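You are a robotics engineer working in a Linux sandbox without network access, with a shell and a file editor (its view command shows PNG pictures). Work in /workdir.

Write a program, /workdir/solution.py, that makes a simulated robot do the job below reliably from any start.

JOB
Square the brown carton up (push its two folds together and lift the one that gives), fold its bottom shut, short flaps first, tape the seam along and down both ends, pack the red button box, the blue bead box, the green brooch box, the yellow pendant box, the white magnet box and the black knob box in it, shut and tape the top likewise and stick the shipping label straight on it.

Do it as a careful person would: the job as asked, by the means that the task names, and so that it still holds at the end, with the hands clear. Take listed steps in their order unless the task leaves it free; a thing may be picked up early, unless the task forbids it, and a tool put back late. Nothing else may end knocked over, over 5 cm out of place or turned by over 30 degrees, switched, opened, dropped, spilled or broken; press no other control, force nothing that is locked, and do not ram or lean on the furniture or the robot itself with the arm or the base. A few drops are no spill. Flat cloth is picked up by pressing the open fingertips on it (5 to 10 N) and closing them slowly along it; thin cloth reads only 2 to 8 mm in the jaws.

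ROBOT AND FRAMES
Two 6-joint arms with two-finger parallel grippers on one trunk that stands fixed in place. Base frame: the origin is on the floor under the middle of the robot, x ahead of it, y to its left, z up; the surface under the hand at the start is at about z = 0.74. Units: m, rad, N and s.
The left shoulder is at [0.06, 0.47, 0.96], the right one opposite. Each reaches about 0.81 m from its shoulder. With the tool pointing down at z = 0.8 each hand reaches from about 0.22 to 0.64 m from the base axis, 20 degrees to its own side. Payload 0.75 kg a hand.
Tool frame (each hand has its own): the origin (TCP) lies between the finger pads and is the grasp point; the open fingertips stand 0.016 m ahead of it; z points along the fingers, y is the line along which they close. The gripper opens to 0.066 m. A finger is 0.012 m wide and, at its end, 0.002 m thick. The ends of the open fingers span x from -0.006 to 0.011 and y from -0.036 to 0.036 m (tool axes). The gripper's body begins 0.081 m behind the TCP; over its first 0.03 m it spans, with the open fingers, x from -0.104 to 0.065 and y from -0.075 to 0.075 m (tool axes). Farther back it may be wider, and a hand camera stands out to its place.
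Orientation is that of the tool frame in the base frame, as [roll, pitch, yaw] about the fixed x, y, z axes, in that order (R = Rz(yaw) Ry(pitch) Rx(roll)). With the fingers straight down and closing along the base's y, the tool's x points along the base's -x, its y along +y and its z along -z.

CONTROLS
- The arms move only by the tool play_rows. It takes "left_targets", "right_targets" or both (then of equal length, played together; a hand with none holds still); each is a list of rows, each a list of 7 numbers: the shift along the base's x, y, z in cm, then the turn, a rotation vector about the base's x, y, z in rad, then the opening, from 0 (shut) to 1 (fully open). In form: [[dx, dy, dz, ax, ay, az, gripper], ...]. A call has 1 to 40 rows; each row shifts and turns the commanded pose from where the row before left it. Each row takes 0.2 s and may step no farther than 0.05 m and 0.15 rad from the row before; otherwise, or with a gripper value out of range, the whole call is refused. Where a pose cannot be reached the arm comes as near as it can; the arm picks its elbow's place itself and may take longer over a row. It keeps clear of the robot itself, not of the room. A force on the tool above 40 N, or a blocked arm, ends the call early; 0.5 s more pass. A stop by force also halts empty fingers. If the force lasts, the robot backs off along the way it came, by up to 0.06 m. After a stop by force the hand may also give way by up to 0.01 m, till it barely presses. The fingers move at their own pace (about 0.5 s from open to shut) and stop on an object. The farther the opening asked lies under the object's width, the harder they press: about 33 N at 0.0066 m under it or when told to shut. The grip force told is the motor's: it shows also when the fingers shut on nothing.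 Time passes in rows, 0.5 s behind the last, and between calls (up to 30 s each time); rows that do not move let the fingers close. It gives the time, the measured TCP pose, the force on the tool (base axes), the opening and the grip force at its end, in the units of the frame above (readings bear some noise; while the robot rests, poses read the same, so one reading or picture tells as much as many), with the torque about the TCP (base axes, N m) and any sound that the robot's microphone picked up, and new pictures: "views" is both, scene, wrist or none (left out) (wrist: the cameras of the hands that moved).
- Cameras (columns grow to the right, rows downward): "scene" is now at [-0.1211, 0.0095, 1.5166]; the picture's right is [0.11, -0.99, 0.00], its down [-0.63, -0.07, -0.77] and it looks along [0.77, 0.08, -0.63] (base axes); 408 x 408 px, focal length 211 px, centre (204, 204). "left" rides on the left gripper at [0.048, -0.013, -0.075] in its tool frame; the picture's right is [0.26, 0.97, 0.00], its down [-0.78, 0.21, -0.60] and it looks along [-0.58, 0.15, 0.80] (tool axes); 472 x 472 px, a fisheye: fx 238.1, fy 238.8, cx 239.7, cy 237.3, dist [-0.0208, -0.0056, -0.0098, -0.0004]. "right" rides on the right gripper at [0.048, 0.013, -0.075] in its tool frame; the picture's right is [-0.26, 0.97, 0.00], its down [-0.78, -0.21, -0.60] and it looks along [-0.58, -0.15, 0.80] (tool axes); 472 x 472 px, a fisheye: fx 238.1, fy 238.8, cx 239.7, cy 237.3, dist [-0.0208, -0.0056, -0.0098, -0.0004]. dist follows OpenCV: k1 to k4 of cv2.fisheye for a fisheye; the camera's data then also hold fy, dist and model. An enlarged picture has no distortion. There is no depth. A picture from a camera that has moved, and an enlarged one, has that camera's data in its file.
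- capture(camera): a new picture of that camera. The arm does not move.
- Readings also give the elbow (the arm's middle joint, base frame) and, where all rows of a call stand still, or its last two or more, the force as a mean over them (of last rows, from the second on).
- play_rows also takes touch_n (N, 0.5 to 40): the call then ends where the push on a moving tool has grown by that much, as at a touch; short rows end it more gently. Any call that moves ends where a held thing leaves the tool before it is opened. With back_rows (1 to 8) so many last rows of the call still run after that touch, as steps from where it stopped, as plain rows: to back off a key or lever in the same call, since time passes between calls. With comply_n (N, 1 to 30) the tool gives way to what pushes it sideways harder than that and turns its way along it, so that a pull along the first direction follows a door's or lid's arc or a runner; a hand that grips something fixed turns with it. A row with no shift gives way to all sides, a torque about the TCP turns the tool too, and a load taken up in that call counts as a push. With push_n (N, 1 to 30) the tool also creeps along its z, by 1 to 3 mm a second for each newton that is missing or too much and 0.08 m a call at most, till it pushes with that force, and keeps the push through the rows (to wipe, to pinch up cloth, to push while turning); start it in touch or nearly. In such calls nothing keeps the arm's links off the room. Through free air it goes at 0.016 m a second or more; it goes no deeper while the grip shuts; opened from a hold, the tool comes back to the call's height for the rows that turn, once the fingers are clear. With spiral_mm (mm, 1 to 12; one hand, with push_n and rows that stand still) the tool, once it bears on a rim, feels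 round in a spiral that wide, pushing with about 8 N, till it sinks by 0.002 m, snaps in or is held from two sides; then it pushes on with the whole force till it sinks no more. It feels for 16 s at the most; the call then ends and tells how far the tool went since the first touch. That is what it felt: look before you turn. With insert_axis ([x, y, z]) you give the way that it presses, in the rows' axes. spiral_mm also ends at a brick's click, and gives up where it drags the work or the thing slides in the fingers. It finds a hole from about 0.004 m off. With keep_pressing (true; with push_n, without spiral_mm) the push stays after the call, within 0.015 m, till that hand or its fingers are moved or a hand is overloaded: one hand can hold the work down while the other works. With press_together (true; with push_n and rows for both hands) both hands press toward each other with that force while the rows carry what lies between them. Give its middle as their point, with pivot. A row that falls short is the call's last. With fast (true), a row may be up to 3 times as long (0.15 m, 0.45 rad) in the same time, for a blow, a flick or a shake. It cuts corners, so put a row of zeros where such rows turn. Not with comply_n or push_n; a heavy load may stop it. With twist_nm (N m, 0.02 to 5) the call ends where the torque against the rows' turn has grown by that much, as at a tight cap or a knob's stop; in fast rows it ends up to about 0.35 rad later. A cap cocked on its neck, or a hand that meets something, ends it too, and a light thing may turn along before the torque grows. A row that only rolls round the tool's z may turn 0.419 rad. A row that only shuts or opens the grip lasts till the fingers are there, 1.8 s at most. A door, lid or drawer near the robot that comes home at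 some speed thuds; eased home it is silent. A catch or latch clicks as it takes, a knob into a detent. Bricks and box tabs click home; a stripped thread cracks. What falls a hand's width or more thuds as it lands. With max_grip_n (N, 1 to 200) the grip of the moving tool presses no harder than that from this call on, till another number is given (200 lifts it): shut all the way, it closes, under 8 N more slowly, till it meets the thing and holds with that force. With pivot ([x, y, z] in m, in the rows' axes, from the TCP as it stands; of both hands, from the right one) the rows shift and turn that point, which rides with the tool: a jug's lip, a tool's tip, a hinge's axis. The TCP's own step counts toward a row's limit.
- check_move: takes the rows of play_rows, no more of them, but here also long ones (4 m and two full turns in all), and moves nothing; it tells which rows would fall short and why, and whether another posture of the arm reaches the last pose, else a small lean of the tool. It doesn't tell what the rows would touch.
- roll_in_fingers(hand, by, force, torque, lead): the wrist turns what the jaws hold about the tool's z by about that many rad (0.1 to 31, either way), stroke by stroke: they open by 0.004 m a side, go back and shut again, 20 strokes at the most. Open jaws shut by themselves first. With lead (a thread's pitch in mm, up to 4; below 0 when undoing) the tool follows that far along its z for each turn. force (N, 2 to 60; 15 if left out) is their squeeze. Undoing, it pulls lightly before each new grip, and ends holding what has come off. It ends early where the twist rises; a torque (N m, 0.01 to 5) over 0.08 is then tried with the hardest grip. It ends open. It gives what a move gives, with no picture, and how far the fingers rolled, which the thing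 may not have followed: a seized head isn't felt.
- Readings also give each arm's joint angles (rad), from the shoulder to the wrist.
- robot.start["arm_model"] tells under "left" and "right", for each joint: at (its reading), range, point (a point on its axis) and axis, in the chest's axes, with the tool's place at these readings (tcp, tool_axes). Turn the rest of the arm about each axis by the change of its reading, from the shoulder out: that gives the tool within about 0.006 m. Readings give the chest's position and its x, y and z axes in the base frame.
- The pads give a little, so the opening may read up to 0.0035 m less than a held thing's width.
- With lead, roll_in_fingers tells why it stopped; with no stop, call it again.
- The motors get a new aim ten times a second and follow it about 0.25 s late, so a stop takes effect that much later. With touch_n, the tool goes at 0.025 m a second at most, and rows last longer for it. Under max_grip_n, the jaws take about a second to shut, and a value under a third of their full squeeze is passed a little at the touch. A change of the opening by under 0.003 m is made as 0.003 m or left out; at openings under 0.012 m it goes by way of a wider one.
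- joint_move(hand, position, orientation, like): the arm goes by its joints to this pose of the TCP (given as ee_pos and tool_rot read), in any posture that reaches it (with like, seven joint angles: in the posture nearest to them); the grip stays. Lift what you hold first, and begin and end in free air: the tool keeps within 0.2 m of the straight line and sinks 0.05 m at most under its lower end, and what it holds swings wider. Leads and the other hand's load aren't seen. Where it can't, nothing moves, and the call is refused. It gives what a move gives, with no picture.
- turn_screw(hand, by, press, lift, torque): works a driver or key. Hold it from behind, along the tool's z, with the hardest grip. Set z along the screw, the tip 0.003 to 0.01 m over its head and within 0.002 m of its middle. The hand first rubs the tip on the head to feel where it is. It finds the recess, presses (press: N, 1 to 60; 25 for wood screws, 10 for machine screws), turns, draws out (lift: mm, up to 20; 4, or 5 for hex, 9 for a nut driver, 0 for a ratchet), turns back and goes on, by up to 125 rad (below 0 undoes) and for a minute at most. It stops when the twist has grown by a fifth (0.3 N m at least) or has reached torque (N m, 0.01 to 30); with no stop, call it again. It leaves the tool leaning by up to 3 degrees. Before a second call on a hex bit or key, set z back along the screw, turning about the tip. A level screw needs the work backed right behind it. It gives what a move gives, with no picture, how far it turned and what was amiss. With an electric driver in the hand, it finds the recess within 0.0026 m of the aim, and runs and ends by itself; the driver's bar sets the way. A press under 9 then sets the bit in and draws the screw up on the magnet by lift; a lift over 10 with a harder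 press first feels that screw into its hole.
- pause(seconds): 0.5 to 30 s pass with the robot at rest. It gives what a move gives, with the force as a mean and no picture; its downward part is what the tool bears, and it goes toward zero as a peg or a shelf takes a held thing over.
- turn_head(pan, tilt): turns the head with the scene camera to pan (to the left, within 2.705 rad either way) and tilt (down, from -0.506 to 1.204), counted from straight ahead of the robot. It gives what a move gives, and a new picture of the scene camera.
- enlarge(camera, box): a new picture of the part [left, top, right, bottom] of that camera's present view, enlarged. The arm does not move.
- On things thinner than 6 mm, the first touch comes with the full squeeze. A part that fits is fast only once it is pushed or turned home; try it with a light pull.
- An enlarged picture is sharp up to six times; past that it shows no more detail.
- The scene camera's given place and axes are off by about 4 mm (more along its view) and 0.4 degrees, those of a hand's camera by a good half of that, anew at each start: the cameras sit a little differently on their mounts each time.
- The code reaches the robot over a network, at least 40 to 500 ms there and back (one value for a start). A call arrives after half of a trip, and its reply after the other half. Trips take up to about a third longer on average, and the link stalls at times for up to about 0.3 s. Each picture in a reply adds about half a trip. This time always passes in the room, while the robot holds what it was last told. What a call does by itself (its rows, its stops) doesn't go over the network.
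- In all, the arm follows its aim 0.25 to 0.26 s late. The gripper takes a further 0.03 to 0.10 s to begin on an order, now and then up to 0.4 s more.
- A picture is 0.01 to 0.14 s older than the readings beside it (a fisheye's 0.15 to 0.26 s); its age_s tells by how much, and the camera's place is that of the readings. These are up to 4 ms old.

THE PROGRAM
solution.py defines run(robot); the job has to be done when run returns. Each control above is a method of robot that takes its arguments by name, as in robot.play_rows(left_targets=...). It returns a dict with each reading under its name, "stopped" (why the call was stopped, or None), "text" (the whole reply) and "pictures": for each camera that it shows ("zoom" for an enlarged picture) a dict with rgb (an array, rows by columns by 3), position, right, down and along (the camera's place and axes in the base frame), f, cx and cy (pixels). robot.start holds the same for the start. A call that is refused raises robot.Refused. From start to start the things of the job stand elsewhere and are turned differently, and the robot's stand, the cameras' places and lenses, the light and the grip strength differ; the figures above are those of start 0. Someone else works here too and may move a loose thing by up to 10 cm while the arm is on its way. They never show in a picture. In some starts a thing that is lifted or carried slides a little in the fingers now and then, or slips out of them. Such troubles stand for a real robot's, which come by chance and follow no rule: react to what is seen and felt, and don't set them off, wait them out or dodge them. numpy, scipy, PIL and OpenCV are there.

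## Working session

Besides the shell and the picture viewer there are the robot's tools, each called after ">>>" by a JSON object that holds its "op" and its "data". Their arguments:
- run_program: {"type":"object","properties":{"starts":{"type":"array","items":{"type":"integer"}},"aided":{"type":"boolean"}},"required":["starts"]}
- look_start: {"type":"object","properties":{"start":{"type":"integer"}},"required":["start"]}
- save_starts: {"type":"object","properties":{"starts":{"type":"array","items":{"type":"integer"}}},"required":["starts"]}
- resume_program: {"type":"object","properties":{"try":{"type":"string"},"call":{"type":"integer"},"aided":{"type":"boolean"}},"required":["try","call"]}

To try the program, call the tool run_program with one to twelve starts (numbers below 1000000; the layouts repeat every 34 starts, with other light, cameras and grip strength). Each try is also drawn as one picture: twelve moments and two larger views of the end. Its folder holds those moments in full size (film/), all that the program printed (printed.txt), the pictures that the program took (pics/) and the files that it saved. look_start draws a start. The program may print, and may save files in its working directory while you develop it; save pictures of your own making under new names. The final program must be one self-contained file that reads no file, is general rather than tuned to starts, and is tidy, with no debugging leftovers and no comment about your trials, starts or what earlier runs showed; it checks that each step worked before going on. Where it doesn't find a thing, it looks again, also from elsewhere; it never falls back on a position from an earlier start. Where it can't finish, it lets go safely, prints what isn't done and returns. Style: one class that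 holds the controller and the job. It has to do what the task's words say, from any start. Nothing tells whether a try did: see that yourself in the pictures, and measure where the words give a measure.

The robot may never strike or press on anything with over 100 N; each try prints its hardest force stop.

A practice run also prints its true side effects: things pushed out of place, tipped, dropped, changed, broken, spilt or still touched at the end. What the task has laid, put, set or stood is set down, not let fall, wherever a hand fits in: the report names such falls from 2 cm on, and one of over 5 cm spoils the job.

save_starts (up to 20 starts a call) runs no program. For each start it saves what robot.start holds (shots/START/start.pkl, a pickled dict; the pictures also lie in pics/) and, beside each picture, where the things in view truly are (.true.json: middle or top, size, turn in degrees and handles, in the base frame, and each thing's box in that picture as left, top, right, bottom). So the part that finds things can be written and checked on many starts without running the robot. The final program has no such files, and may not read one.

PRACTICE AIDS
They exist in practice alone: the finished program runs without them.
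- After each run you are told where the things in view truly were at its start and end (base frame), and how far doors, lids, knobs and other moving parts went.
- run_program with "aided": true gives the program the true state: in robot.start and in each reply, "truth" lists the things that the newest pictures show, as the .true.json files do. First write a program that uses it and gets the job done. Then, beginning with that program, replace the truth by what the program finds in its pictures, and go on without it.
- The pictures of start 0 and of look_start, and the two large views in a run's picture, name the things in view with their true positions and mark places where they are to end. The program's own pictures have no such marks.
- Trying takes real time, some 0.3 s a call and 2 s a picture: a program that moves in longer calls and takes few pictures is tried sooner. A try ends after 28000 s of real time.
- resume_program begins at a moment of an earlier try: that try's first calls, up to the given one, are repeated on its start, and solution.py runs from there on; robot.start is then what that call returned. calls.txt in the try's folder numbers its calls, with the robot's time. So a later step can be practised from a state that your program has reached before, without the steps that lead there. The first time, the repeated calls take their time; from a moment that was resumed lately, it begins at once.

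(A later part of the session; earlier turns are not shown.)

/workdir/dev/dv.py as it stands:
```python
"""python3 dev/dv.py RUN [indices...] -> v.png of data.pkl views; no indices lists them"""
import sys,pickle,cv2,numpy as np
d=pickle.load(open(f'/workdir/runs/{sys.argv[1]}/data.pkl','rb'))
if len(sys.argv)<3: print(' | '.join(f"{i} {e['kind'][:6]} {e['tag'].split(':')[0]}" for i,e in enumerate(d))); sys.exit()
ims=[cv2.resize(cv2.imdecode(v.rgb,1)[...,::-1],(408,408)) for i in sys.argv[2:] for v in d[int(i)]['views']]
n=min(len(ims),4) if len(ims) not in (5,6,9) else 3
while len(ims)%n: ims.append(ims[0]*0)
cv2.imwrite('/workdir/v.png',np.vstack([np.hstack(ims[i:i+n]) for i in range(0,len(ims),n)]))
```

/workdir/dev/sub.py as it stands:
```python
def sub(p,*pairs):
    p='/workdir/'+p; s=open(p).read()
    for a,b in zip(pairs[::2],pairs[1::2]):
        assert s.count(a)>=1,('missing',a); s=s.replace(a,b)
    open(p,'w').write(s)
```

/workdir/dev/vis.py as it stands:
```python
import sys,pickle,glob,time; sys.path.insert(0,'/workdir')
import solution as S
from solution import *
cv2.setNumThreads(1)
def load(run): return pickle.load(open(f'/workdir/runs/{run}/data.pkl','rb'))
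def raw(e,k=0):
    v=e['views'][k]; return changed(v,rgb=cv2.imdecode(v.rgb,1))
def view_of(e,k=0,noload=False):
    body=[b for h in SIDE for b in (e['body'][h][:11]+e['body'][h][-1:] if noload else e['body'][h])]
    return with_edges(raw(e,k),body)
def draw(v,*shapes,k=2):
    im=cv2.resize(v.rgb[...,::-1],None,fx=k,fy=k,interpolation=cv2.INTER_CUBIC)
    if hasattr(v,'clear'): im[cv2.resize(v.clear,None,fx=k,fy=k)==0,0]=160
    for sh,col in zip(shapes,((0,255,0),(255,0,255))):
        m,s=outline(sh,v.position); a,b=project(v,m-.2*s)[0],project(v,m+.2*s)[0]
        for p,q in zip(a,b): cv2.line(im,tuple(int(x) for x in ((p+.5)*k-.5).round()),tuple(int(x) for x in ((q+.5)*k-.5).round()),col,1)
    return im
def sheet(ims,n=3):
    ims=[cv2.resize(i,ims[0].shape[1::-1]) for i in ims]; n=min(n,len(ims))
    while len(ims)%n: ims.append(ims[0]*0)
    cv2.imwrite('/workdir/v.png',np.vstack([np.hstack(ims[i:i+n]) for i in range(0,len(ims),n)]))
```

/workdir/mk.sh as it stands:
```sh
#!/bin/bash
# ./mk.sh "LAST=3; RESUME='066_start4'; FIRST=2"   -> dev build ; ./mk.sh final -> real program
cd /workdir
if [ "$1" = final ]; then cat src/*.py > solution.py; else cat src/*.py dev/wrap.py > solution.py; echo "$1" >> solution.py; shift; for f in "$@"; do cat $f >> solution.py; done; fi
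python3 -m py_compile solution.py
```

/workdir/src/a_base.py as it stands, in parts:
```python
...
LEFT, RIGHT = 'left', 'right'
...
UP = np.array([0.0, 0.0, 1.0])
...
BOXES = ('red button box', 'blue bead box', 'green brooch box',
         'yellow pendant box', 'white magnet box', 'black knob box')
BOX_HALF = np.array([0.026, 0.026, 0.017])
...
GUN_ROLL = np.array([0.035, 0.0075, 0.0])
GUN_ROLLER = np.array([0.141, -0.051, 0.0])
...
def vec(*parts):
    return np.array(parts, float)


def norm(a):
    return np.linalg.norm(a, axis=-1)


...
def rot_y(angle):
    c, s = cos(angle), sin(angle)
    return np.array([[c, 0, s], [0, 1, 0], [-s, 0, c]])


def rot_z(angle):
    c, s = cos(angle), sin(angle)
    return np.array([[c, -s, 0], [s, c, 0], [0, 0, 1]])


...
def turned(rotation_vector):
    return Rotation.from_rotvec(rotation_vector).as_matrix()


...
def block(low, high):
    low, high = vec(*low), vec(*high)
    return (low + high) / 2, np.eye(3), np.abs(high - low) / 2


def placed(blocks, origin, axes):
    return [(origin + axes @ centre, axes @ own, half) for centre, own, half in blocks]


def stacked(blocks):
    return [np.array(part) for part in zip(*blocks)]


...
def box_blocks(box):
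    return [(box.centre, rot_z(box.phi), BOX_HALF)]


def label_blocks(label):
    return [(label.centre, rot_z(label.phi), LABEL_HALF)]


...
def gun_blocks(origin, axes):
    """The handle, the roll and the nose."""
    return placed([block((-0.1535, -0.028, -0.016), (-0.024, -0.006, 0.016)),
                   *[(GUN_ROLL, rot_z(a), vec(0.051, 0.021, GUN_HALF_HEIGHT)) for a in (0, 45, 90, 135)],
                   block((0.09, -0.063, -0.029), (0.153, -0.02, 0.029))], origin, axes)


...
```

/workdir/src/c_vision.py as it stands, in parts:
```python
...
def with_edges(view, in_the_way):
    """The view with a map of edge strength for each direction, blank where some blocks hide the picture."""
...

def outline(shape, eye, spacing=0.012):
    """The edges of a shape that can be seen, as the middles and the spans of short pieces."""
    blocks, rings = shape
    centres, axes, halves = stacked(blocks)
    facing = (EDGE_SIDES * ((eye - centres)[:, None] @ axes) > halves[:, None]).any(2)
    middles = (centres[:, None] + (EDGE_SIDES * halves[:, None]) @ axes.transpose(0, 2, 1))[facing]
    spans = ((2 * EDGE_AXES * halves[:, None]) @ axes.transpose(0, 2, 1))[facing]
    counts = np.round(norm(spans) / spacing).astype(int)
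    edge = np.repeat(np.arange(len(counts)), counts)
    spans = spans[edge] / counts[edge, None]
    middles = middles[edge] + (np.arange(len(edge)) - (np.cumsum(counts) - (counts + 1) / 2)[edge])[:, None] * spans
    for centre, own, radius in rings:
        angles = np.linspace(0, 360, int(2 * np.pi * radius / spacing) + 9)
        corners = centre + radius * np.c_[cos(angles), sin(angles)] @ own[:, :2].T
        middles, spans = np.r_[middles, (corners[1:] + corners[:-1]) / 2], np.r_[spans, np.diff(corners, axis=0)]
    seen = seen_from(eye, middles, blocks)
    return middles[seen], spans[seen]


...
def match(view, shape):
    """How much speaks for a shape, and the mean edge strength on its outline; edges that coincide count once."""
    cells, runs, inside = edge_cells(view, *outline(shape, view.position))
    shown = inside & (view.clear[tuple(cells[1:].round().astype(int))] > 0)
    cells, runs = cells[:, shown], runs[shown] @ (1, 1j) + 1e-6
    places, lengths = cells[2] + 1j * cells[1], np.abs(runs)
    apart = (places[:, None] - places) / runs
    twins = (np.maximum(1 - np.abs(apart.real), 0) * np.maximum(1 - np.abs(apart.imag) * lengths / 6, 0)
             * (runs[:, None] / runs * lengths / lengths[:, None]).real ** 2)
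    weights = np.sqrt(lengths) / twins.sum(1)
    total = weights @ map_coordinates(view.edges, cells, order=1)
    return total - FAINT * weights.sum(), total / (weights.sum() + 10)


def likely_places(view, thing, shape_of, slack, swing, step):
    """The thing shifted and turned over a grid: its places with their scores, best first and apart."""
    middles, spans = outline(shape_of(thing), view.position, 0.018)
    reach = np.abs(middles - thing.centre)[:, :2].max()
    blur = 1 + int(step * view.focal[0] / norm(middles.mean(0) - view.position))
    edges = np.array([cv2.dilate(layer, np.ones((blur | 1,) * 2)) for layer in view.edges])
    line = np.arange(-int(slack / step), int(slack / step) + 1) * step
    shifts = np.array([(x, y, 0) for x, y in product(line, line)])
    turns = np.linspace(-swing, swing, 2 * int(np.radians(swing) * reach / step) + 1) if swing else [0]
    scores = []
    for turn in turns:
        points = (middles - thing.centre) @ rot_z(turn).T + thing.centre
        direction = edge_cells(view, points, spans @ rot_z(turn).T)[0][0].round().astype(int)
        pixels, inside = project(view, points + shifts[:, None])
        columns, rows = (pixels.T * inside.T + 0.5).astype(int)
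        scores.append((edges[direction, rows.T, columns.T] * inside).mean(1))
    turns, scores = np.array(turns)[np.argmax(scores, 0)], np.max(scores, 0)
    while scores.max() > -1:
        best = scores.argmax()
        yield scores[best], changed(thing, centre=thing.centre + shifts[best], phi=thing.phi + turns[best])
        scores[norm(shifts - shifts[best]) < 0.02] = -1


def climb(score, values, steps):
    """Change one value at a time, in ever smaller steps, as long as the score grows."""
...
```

```bash
cd /workdir; ls shots | head -30; ls shots/0; python3 dev/dv.py 075_start19
```

```text
0
1
10
11
12
13
14
15
16
17
18
19
2
3
4
5
6
7
8
9
pics
start.pkl
0 survey survey | 1 carton survey | 2 carton slide_flat | 3 carton slide_flat | 4 carton slide_flat | 5 carton crack_open | 6 carton crack_open | 7 carton square_up | 8 carton stand_up | 9 carton stand_up | 10 carton splay_flaps | 11 carton crease_left_flap | 12 carton fold_flaps | 13 carton shift_carton | 14 carton shift_carton | 15 carton crease_long_flaps | 16 carton crease_long_flaps | 17 red ta thing | 18 held find_held_gun | 19 held find_held_gun | 20 carton lay_tape | 21 held find_held_gun | 22 held find_held_gun | 23 carton lay_tape | 24 carton lay_tape | 25 tape tape_is_on | 26 carton shift_carton | 27 carton shift_carton | 28 carton roll_over | 29 carton lay_on_side | 30 carton roll_over | 31 carton set_upright | 32 carton spread_flaps | 33 carton spread_flaps | 34 red bu thing | 35 carton pack_box | 36 blue b thing | 37 carton pack_box | 38 green  thing | 39 carton pack_box | 40 yellow thing | 41 carton pack_box | 42 white  thing | 43 carton pack_box | 44 black  thing | 45 carton pack_box | 46 carton straighten_flaps | 47 carton straighten_flaps | 48 carton crease_left_flap | 49 carton fold_flaps |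 50 carton shift_carton | 51 carton shift_carton | 52 carton crease_long_flaps | 53 carton crease_long_flaps | 54 red ta thing | 55 held find_held_gun | 56 held find_held_gun | 57 carton lay_tape | 58 held find_held_gun | 59 held find_held_gun | 60 carton lay_tape | 61 carton lay_tape | 62 tape tape_is_on | 63 carton shift_carton | 64 carton shift_carton | 65 shippi thing | 66 carton stick_label | 67 carton check_label | 68 stuck check_label
```

```bash
cd /workdir && python3 dev/dv.py 075_start19 0
```

```text
(no output)
```

View /workdir/v.png

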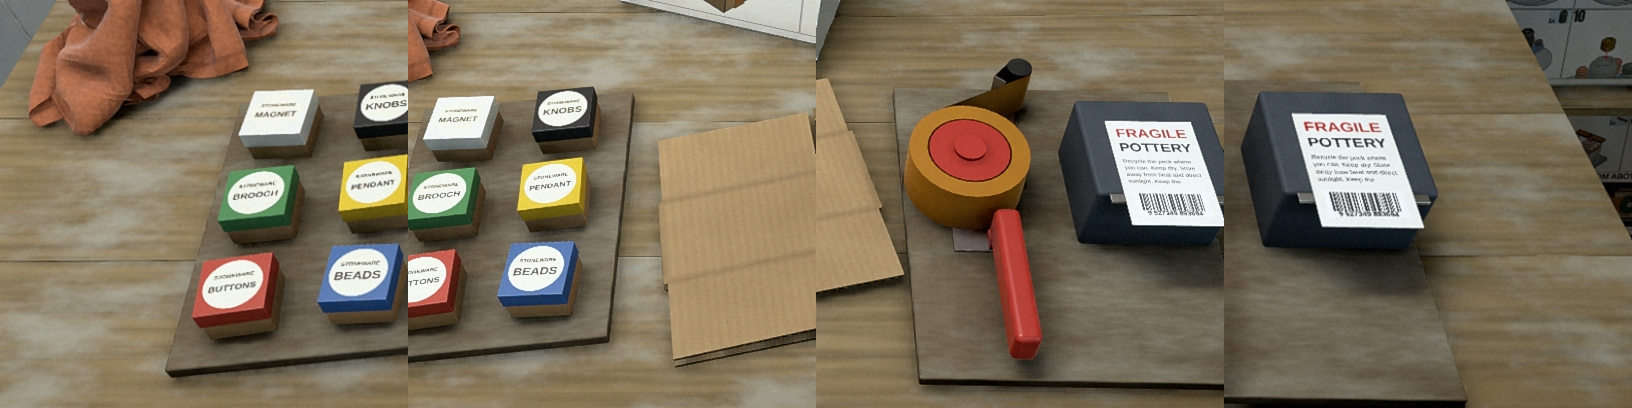

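```bash
cd /workdir && python3 dev/dv.py 075_start19 17 18 22 34 44 65
```

```text
(no output)
```

View /workdir/v.png

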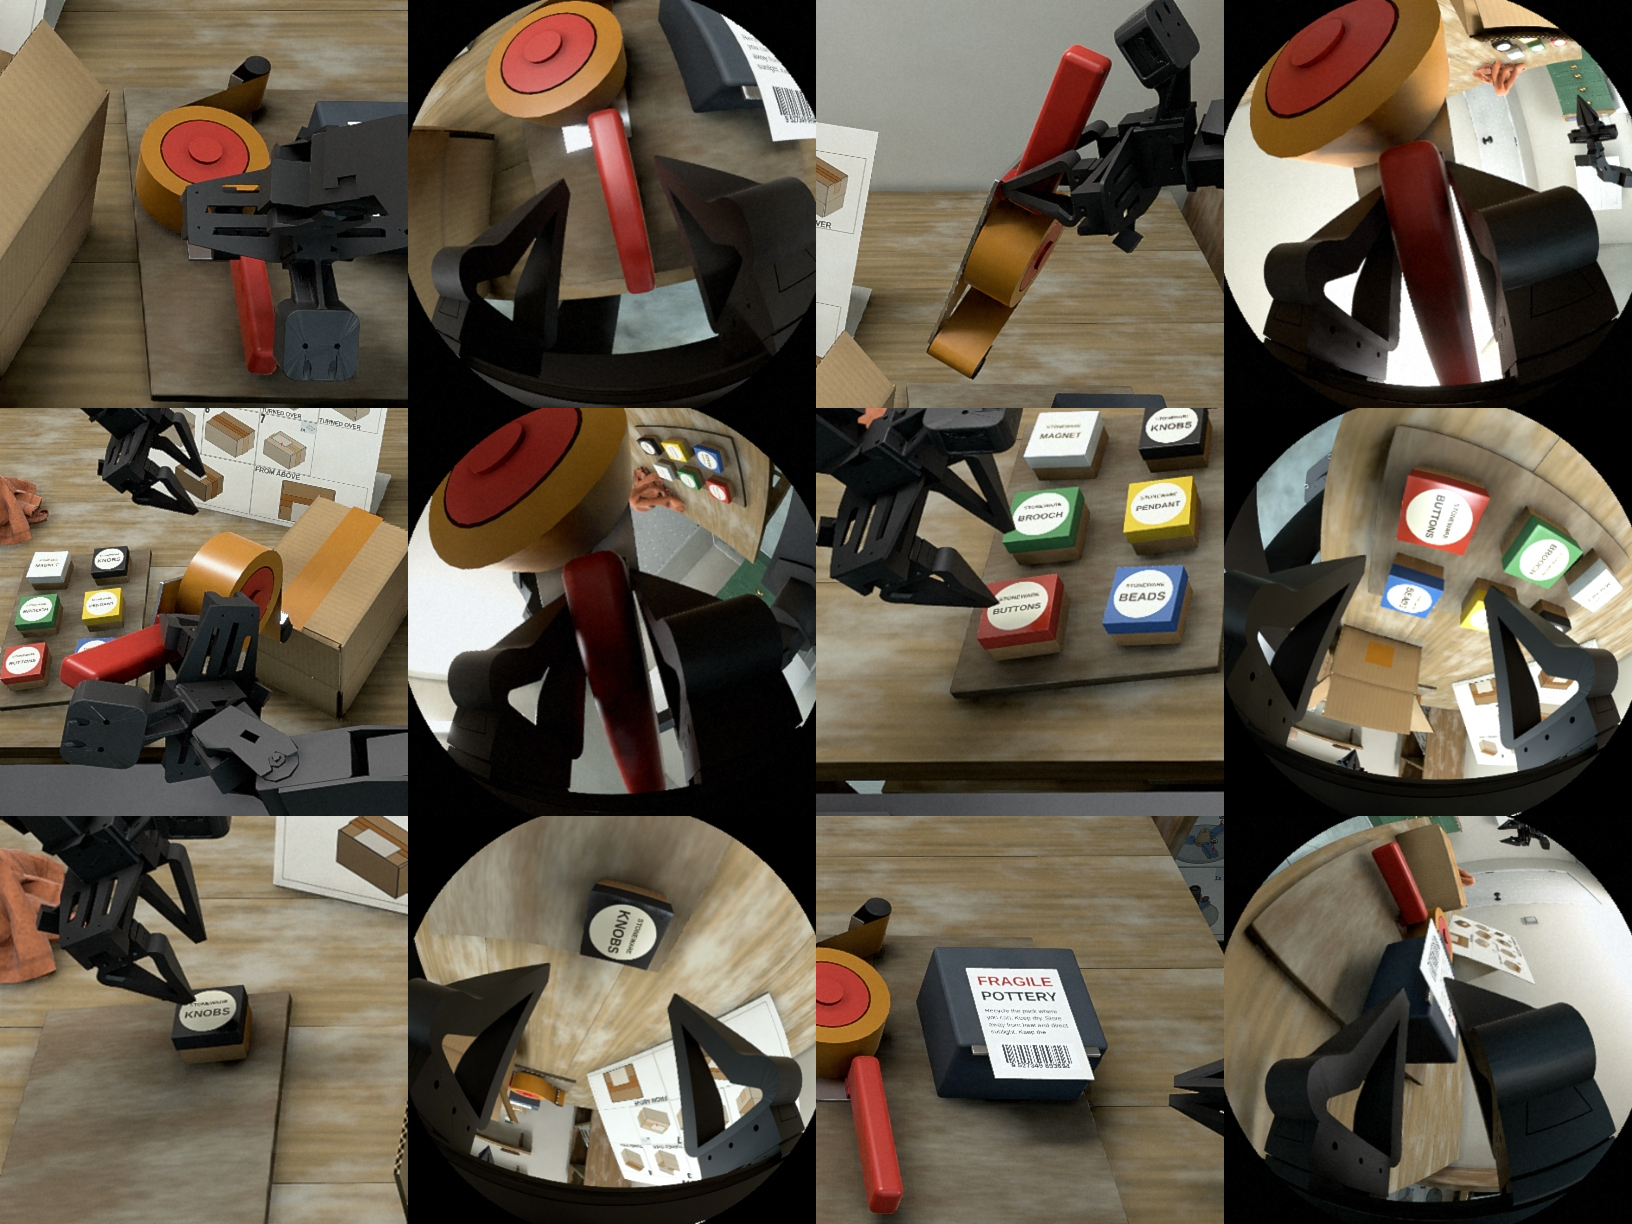

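```bash
cd /workdir && ./mk.sh "LAST=99" && cat > dev/dims.py <<'E'
from vis import *
runs=['072_start4','075_start19','075_start13','075_start0','075_start6','075_start18']
G=[];B=[]
for r in runs:
    for e in load(r):
        if e['kind']=='red tape gun':
            for k in (0,1): G.append((view_of(e,k),e['truth'].centre,rot_z(e['truth'].phi)))
        if e['kind']=='survey':
            t=e['truth']['gun']; G.append((view_of(e,2),t.centre,rot_z(t.phi)))
            v=view_of(e,1)
            for n in BOXES[1::2]: B.append((v,e['truth'][n].centre,rot_z(e['truth'][n].phi)))
        if e['kind'] in BOXES[:2]: B.append((view_of(e,1),e['truth'].centre,rot_z(e['truth'].phi)))
far=[(vec(9,9,9),np.eye(3),vec(.001,.001,.001))]
def ring(D,c,r):
    return np.mean([max(match(v,(far,[(o+A@c+vec(dx,dy,0),A,r)]))[1] for dx in (-.002,0,.002) for dy in (-.002,0,.002)) for v,o,A in D])
for r0 in (.055,.038,.014):
    S_=[(ring(G,GUN_ROLL+z*UP,r),z,r) for z in (.022,.025,.028,.031) for r in r0+np.arange(-2,3)*.001]
    print('gun',np.round(sorted(S_)[-3:],4).tolist())
S_=[(ring(B,.017*UP,r),r) for r in np.arange(.02,.025,.0005)]
print('box',np.round(sorted(S_)[-3:],4).tolist())
E
cd dev && timeout 500 python3 dims.py
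```

```text
gun [[0.18, 0.025, 0.057], [0.1871, 0.025, 0.055], [0.1922, 0.025, 0.056]]
gun [[0.2457, 0.025, 0.037], [0.247, 0.028, 0.036], [0.2543, 0.028, 0.037]]
gun [[0.1252, 0.028, 0.015], [0.1282, 0.031, 0.015], [0.1296, 0.028, 0.014]]
box [[0.1809, 0.023], [0.188, 0.022], [0.1933, 0.0225]]
```

```bash
cd /workdir && cat >> src/c_vision.py <<'E'


def box_shape(box):
    axes = rot_z(box.phi)
    return box_blocks(box), [(box.centre + BOX_HALF[2] * UP, axes, 0.0225)]


def label_shape(label):
    return label_blocks(label), []


def gun_shape(origin, axes):
    """The handle, and the rims of the roll, its hub and its cap."""
    return gun_blocks(origin, axes)[:1], [(origin + axes @ (GUN_ROLL + height * UP), axes, radius)
                                         for height, radius in ((0.025, 0.0555), (0.027, 0.037), (0.03, 0.014))]


def lying_gun_shape(gun):
    return gun_shape(gun.centre, rot_z(gun.phi))
E
./mk.sh "LAST=99" && cat > dev/t1.py <<'E'
from vis import *
d=load('075_start19'); ims=[]
for i,k in ((17,0),(17,1),(18,1),(22,1),(18,0),(22,0)):
    e=d[i]; v=view_of(e,k,True); t=e['truth']
    if e['kind']=='held':
        p,R=e['poses'][RIGHT]; sh=gun_shape(p+R@t.origin,R@t.axes); print(t.beta,t.twist,t.origin)
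        sh[1].append((p+R@(t.origin+t.axes@(GUN_ROLLER+.026*UP)),R@t.axes,.012)); sh[1].append((p+R@(t.origin+t.axes@(GUN_ROLLER-.026*UP)),R@t.axes,.012))
    else: sh=lying_gun_shape(t)
    ims.append(cv2.resize(draw(v,sh),(620,620)))
sheet(ims)
E
cd dev && python3 t1.py
```

```text
33.419626534546886 -0.46612692300386094 [ 0.043 -0.016  0.011]
28.564940220415412 0.2599208628148819 [ 0.041 -0.02   0.011]
33.419626534546886 -0.46612692300386094 [ 0.043 -0.016  0.011]
28.564940220415412 0.2599208628148819 [ 0.041 -0.02   0.011]
```

View /workdir/v.png

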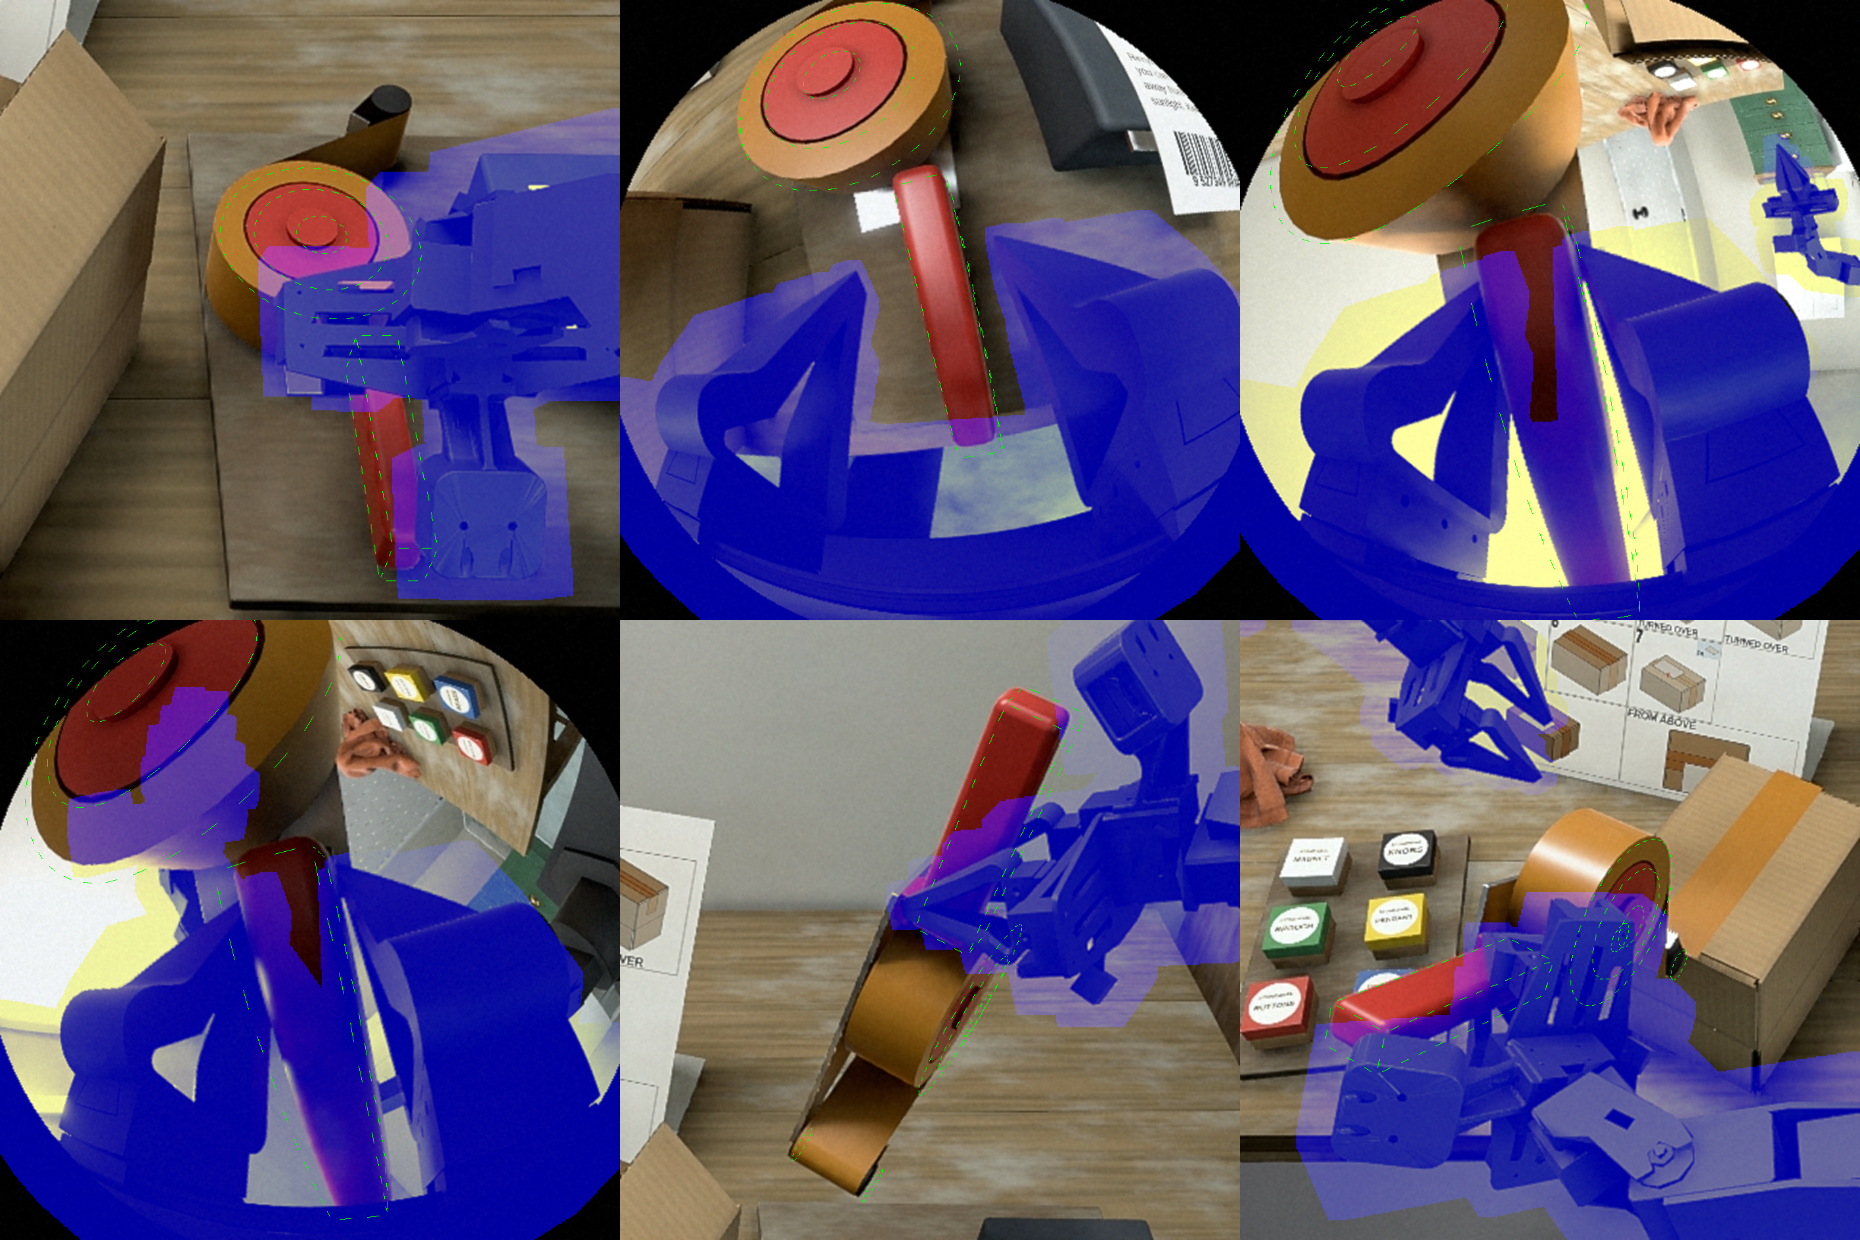

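```bash
cd /workdir && python3 - <<'E'
import sys; sys.path.insert(0,'dev')
from sub import sub
sub('src/c_vision.py',
'''def outline(shape, eye, spacing=0.012):
    """The edges of a shape that can be seen, as the middles and the spans of short pieces."""
    blocks, rings = shape
    centres, axes, halves = stacked(blocks)
''','''def outline(shape, view, pixels=10):
    """The edges of a shape that can be seen, as the middles and the spans of pieces so many pixels long."""
    (blocks, rings), eye = shape, view.position
    centres, axes, halves = stacked(blocks)
    spacing = pixels * norm(centres.mean(0) - eye) / view.focal[0]
''',
'outline(shape, view.position))','outline(shape, view))',
'outline(shape_of(thing), view.position, 0.018)','outline(shape_of(thing), view, 15)')
sub('dev/vis.py','outline(sh,v.position)','outline(sh,v)')
E
./mk.sh "LAST=99" && cat > dev/dims.py <<'E'
from vis import *
runs=['072_start4','075_start19','075_start13','075_start0','075_start6']
H=[]
for r in runs:
    for e in [e for e in load(r) if e['kind']=='held'][::3]:
        H.append([with_edges(raw(e,1),[]),*e['poses'][RIGHT],vec(*e['truth'].origin,e['truth'].beta,0,0),vec(*e['truth'].origin,e['truth'].beta,0,0)])
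print(len(H))
def shape(h,x,d):
    _,p,R=h[:3]; A=R@rot_y(-x[3])@np.diag([1.,-1,-1])@turned(np.radians(vec(x[4],0,x[5]))); 
    A0=R@rot_y(-h[4][3])@np.diag([1.,-1,-1])
    o=p+R@x[:3]+(A0-A)@vec(.01,0,.024)
    return placed([block((-.15,-.017-d[6],-d[5]),(d[4],-.017+d[6],d[5]))],o,A),[(o+A@(GUN_ROLL+vec(0,d[7],z)),A,r) for z,r in ((.024,.055),d[:2],d[2:4])]
d=vec(.026,.037,.03,.013,-.025,.015,.01,0)
for it in range(3):
    for h in H:
        f=lambda x:match(h[0],shape(h,x,d))[0]
        if it==0:
            c=[h[3]+vec(a,b,c,0,0,0) for a in np.arange(-3,4)*.002 for b in np.arange(-3,4)*.002 for c in np.arange(-2,3)*.003]
            h[3]=max(c,key=f)
        for _ in range(3): h[3]=climb(f,h[3],vec(.001,.001,.001,1,0,0))
    d=climb(lambda d:sum(match(h[0],shape(h,h[3],d))[0] for h in H),d,np.full(8,.001))
    print((d*1000).round(1))
for h in H: print((h[3]*(1000,1000,1000,1,1,1)).round(1)[:4],((h[3]-h[4])*(1000,1000,1000,1,1,1)).round(1)[:4],round(match(h[0],shape(h,h[3],d))[1],2))
sheet([cv2.resize(draw(h[0],shape(h,h[3],d)),(600,600))[:400] for h in H[:12:2]])
E
cd dev && timeout 550 python3 dims.py
```

```text
11
[ 24.7  37.   30.2  14.  -25.   15.   10.    1. ]
[ 23.7  37.   30.   14.5 -25.8  14.5  10.2   3. ]
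[ 23.7  37.   30.   14.5 -26.   14.2  10.2   3. ]
[ 42.5 -16.9  13.7  30.1] [ 1.5 -0.5  1.8 -1.5] 0.31
[ 44.  -17.1  16.1  33.9] [ 3.8 -0.5  0.7  1. ] 0.29
[ 41.3 -17.8  19.6  32.9] [-1.5 -2.3  8.8 -0.5] 0.26
[ 44.2 -17.   13.8  28.3] [ 3.5  2.7  2.7 -0.2] 0.28
[ 42.3 -17.3  20.4  35.8] [-2.3 -1.3  5.5  0.5] 0.26
[ 42.4 -16.2  12.6  28.3] [-0.3  4.5  0.8  0.2] 0.31
[ 36.3 -16.6  10.4  29.9] [-0.8  4.2 -0.5 -1.8] 0.31
[ 43.2 -17.3  17.8  32.9] [ 1.  -1.5  5.8  0. ] 0.28
[ 46.8 -16.8  13.1  26.7] [1.3 1.  1.2 0. ] 0.29
[ 41.9 -17.1  18.   34.7] [ 0.3 -0.5  3.8 -1. ] 0.29
[ 34.9 -16.9  17.5  39.4] [ 4.8  1.5 -6.3  1. ] 0.32
```

View /workdir/v.png

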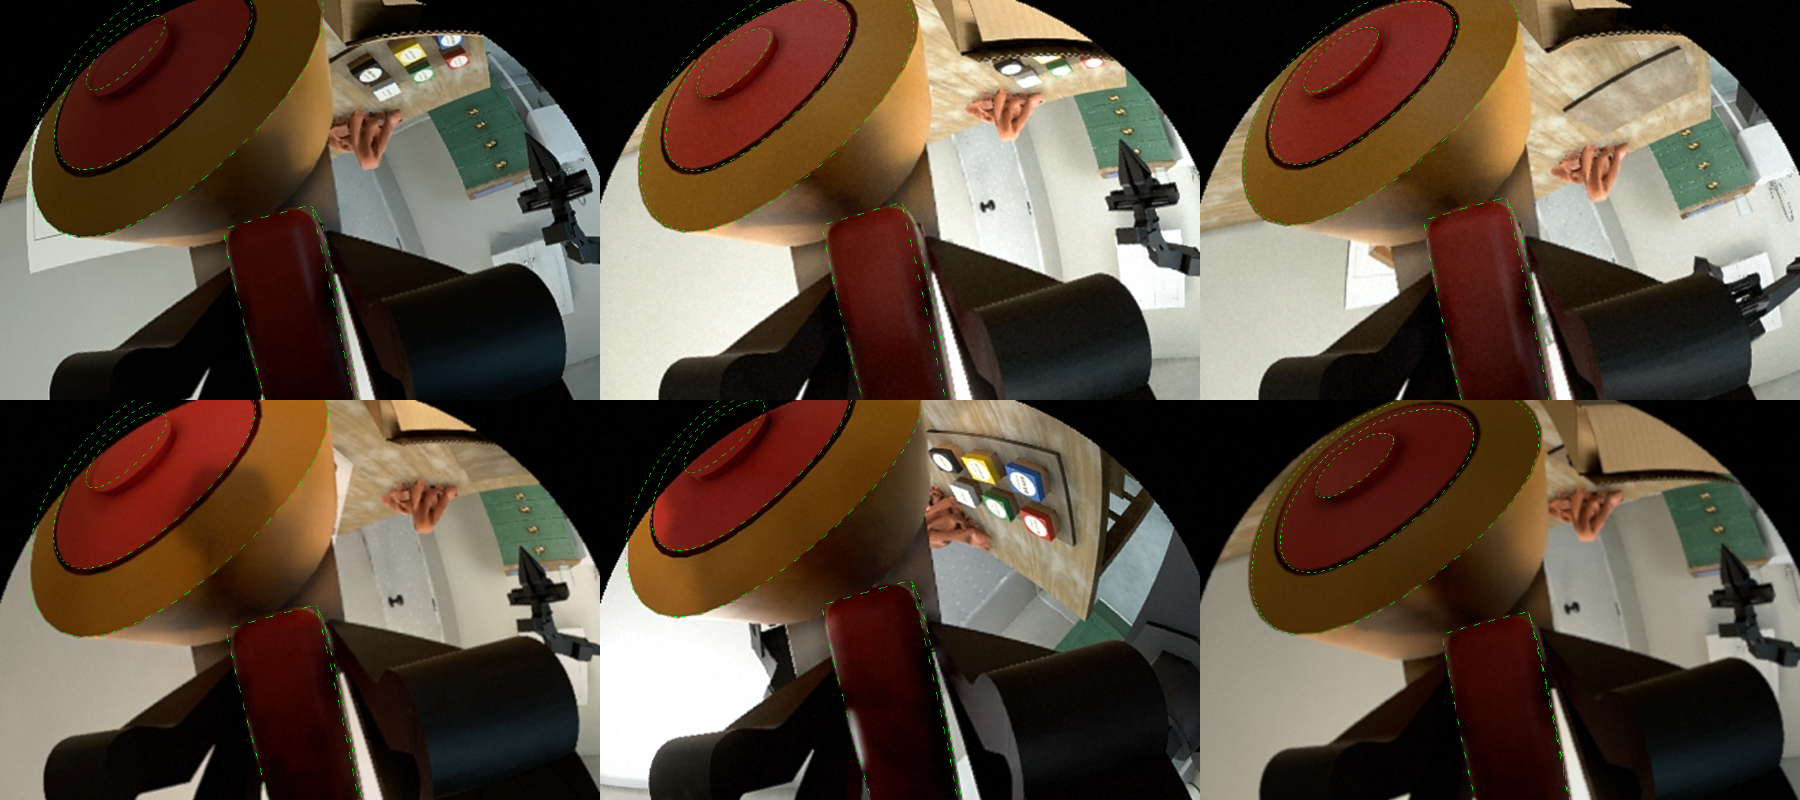

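```bash
cd /workdir && cat > dev/t1.py <<'E'
from vis import *
ims=[]
for r in ('072_start4','075_start19','075_start13'):
    for e in load(r):
        if e['kind'] in ('tape','stuck'): ims.append(cv2.resize(raw(e).rgb[...,::-1],(520,520),interpolation=cv2.INTER_CUBIC))
sheet(ims)
E
cd dev && python3 t1.py; cd ..; grep -h "LOOK" runs/07[2345]*/log.txt | python3 -c "
import sys,re
for l in sys.stdin:
    m=re.search(r'off \[([-\d ]+)\]',l); v=[int(x) for x in m.group(1).split()]
    if (v[0]**2+v[1]**2)**.5>25 and 'survey' not in l: print(l.strip()[:150])"
```

```text
t504   LOOK pack_box:1099/approach_carton upr [339  20] phi90 th91 f[-34   0 -24   0] tilt[1 1 1] age0 off [-26 -26]
t165   LOOK slide_flat:674/approach_carton lyi [483 112] phi75 th2 f[0 0 0 0] tilt[1 1 1] age0 off [43 92]
t76   LOOK slide_flat:674/approach_carton lyi [410 -10] phi108 th2 f[0 0 0 0] tilt[1 1 1] age0 off [-30 -30]
t89   LOOK slide_flat:674/approach_carton lyi [402 122] phi76 th2 f[0 0 0 0] tilt[1 1 1] age0 off [-38 102]
t81   LOOK slide_flat:674/approach_carton lyi [417 -92] phi111 th2 f[0 0 0 0] tilt[1 1 1] age0 off [ -23 -112]
t89   LOOK slide_flat:674/approach_carton lyi [455  76] phi103 th2 f[0 0 0 0] tilt[1 1 1] age0 off [15 56]
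t81   LOOK slide_flat:677/approach_carton lyi [483 112] phi75 th2 f[0 0 0 0] tilt[1 1 1] age0 off [43 92]
t88   LOOK slide_flat:677/approach_carton lyi [402 122] phi76 th2 f[0 0 0 0] tilt[1 1 1] age0 off [-38 102]
t134   LOOK square_up:753/square_up lyi [437  31] phi90 th85 f[0 0 0 0] tilt[1 0 1] age0 off [-18 -20]
t88   LOOK slide_flat:677/approach_carton lyi [455  76] phi103 th2 f[0 0 0 0] tilt[1 1 1] age0 off [15 56]
t116   LOOK square_up:753/square_up lyi [455 -65] phi91 th90 f[0 0 0 0] tilt[1 0 1] age0 off [  0 -70]
t96   LOOK slide_flat:687/approach_carton lyi [483 112] phi75 th2 f[0 0 0 0] tilt[1 1 1] age0 off [43 92]
t107   LOOK slide_flat:691/slide_flat lyi [434 116] phi96 th2 f[0 0 0 0] tilt[1 0 1] age0 off [29  8]
t89   LOOK slide_flat:687/approach_carton lyi [410 -10] phi108 th2 f[0 0 0 0] tilt[1 1 1] age0 off [-30 -30]
t285   LOOK lay_tape:1048/lay_tape inv [422  12] phi153 th90 f[90 90 90 90] tilt[1 1 0] age0 off [ 28 -13]
t100   LOOK slide_flat:687/approach_carton lyi [402 122] phi76 th2 f[0 0 0 0] tilt[1 1 1] age0 off [-38 102]
t93   LOOK slide_flat:687/approach_carton lyi [417 -92] phi111 th2 f[0 0 0 0] tilt[1 1 1] age0 off [ -23 -112]
t102   LOOK slide_flat:687/approach_carton lyi [455  76] phi103 th2 f[0 0 0 0] tilt[1 1 1] age0 off [15 56]
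t337   LOOK lay_tape:1048/lay_tape inv [413  10] phi150 th89 f[90 90 90 90] tilt[1 1 0] age0 off [ 25 -14]
```

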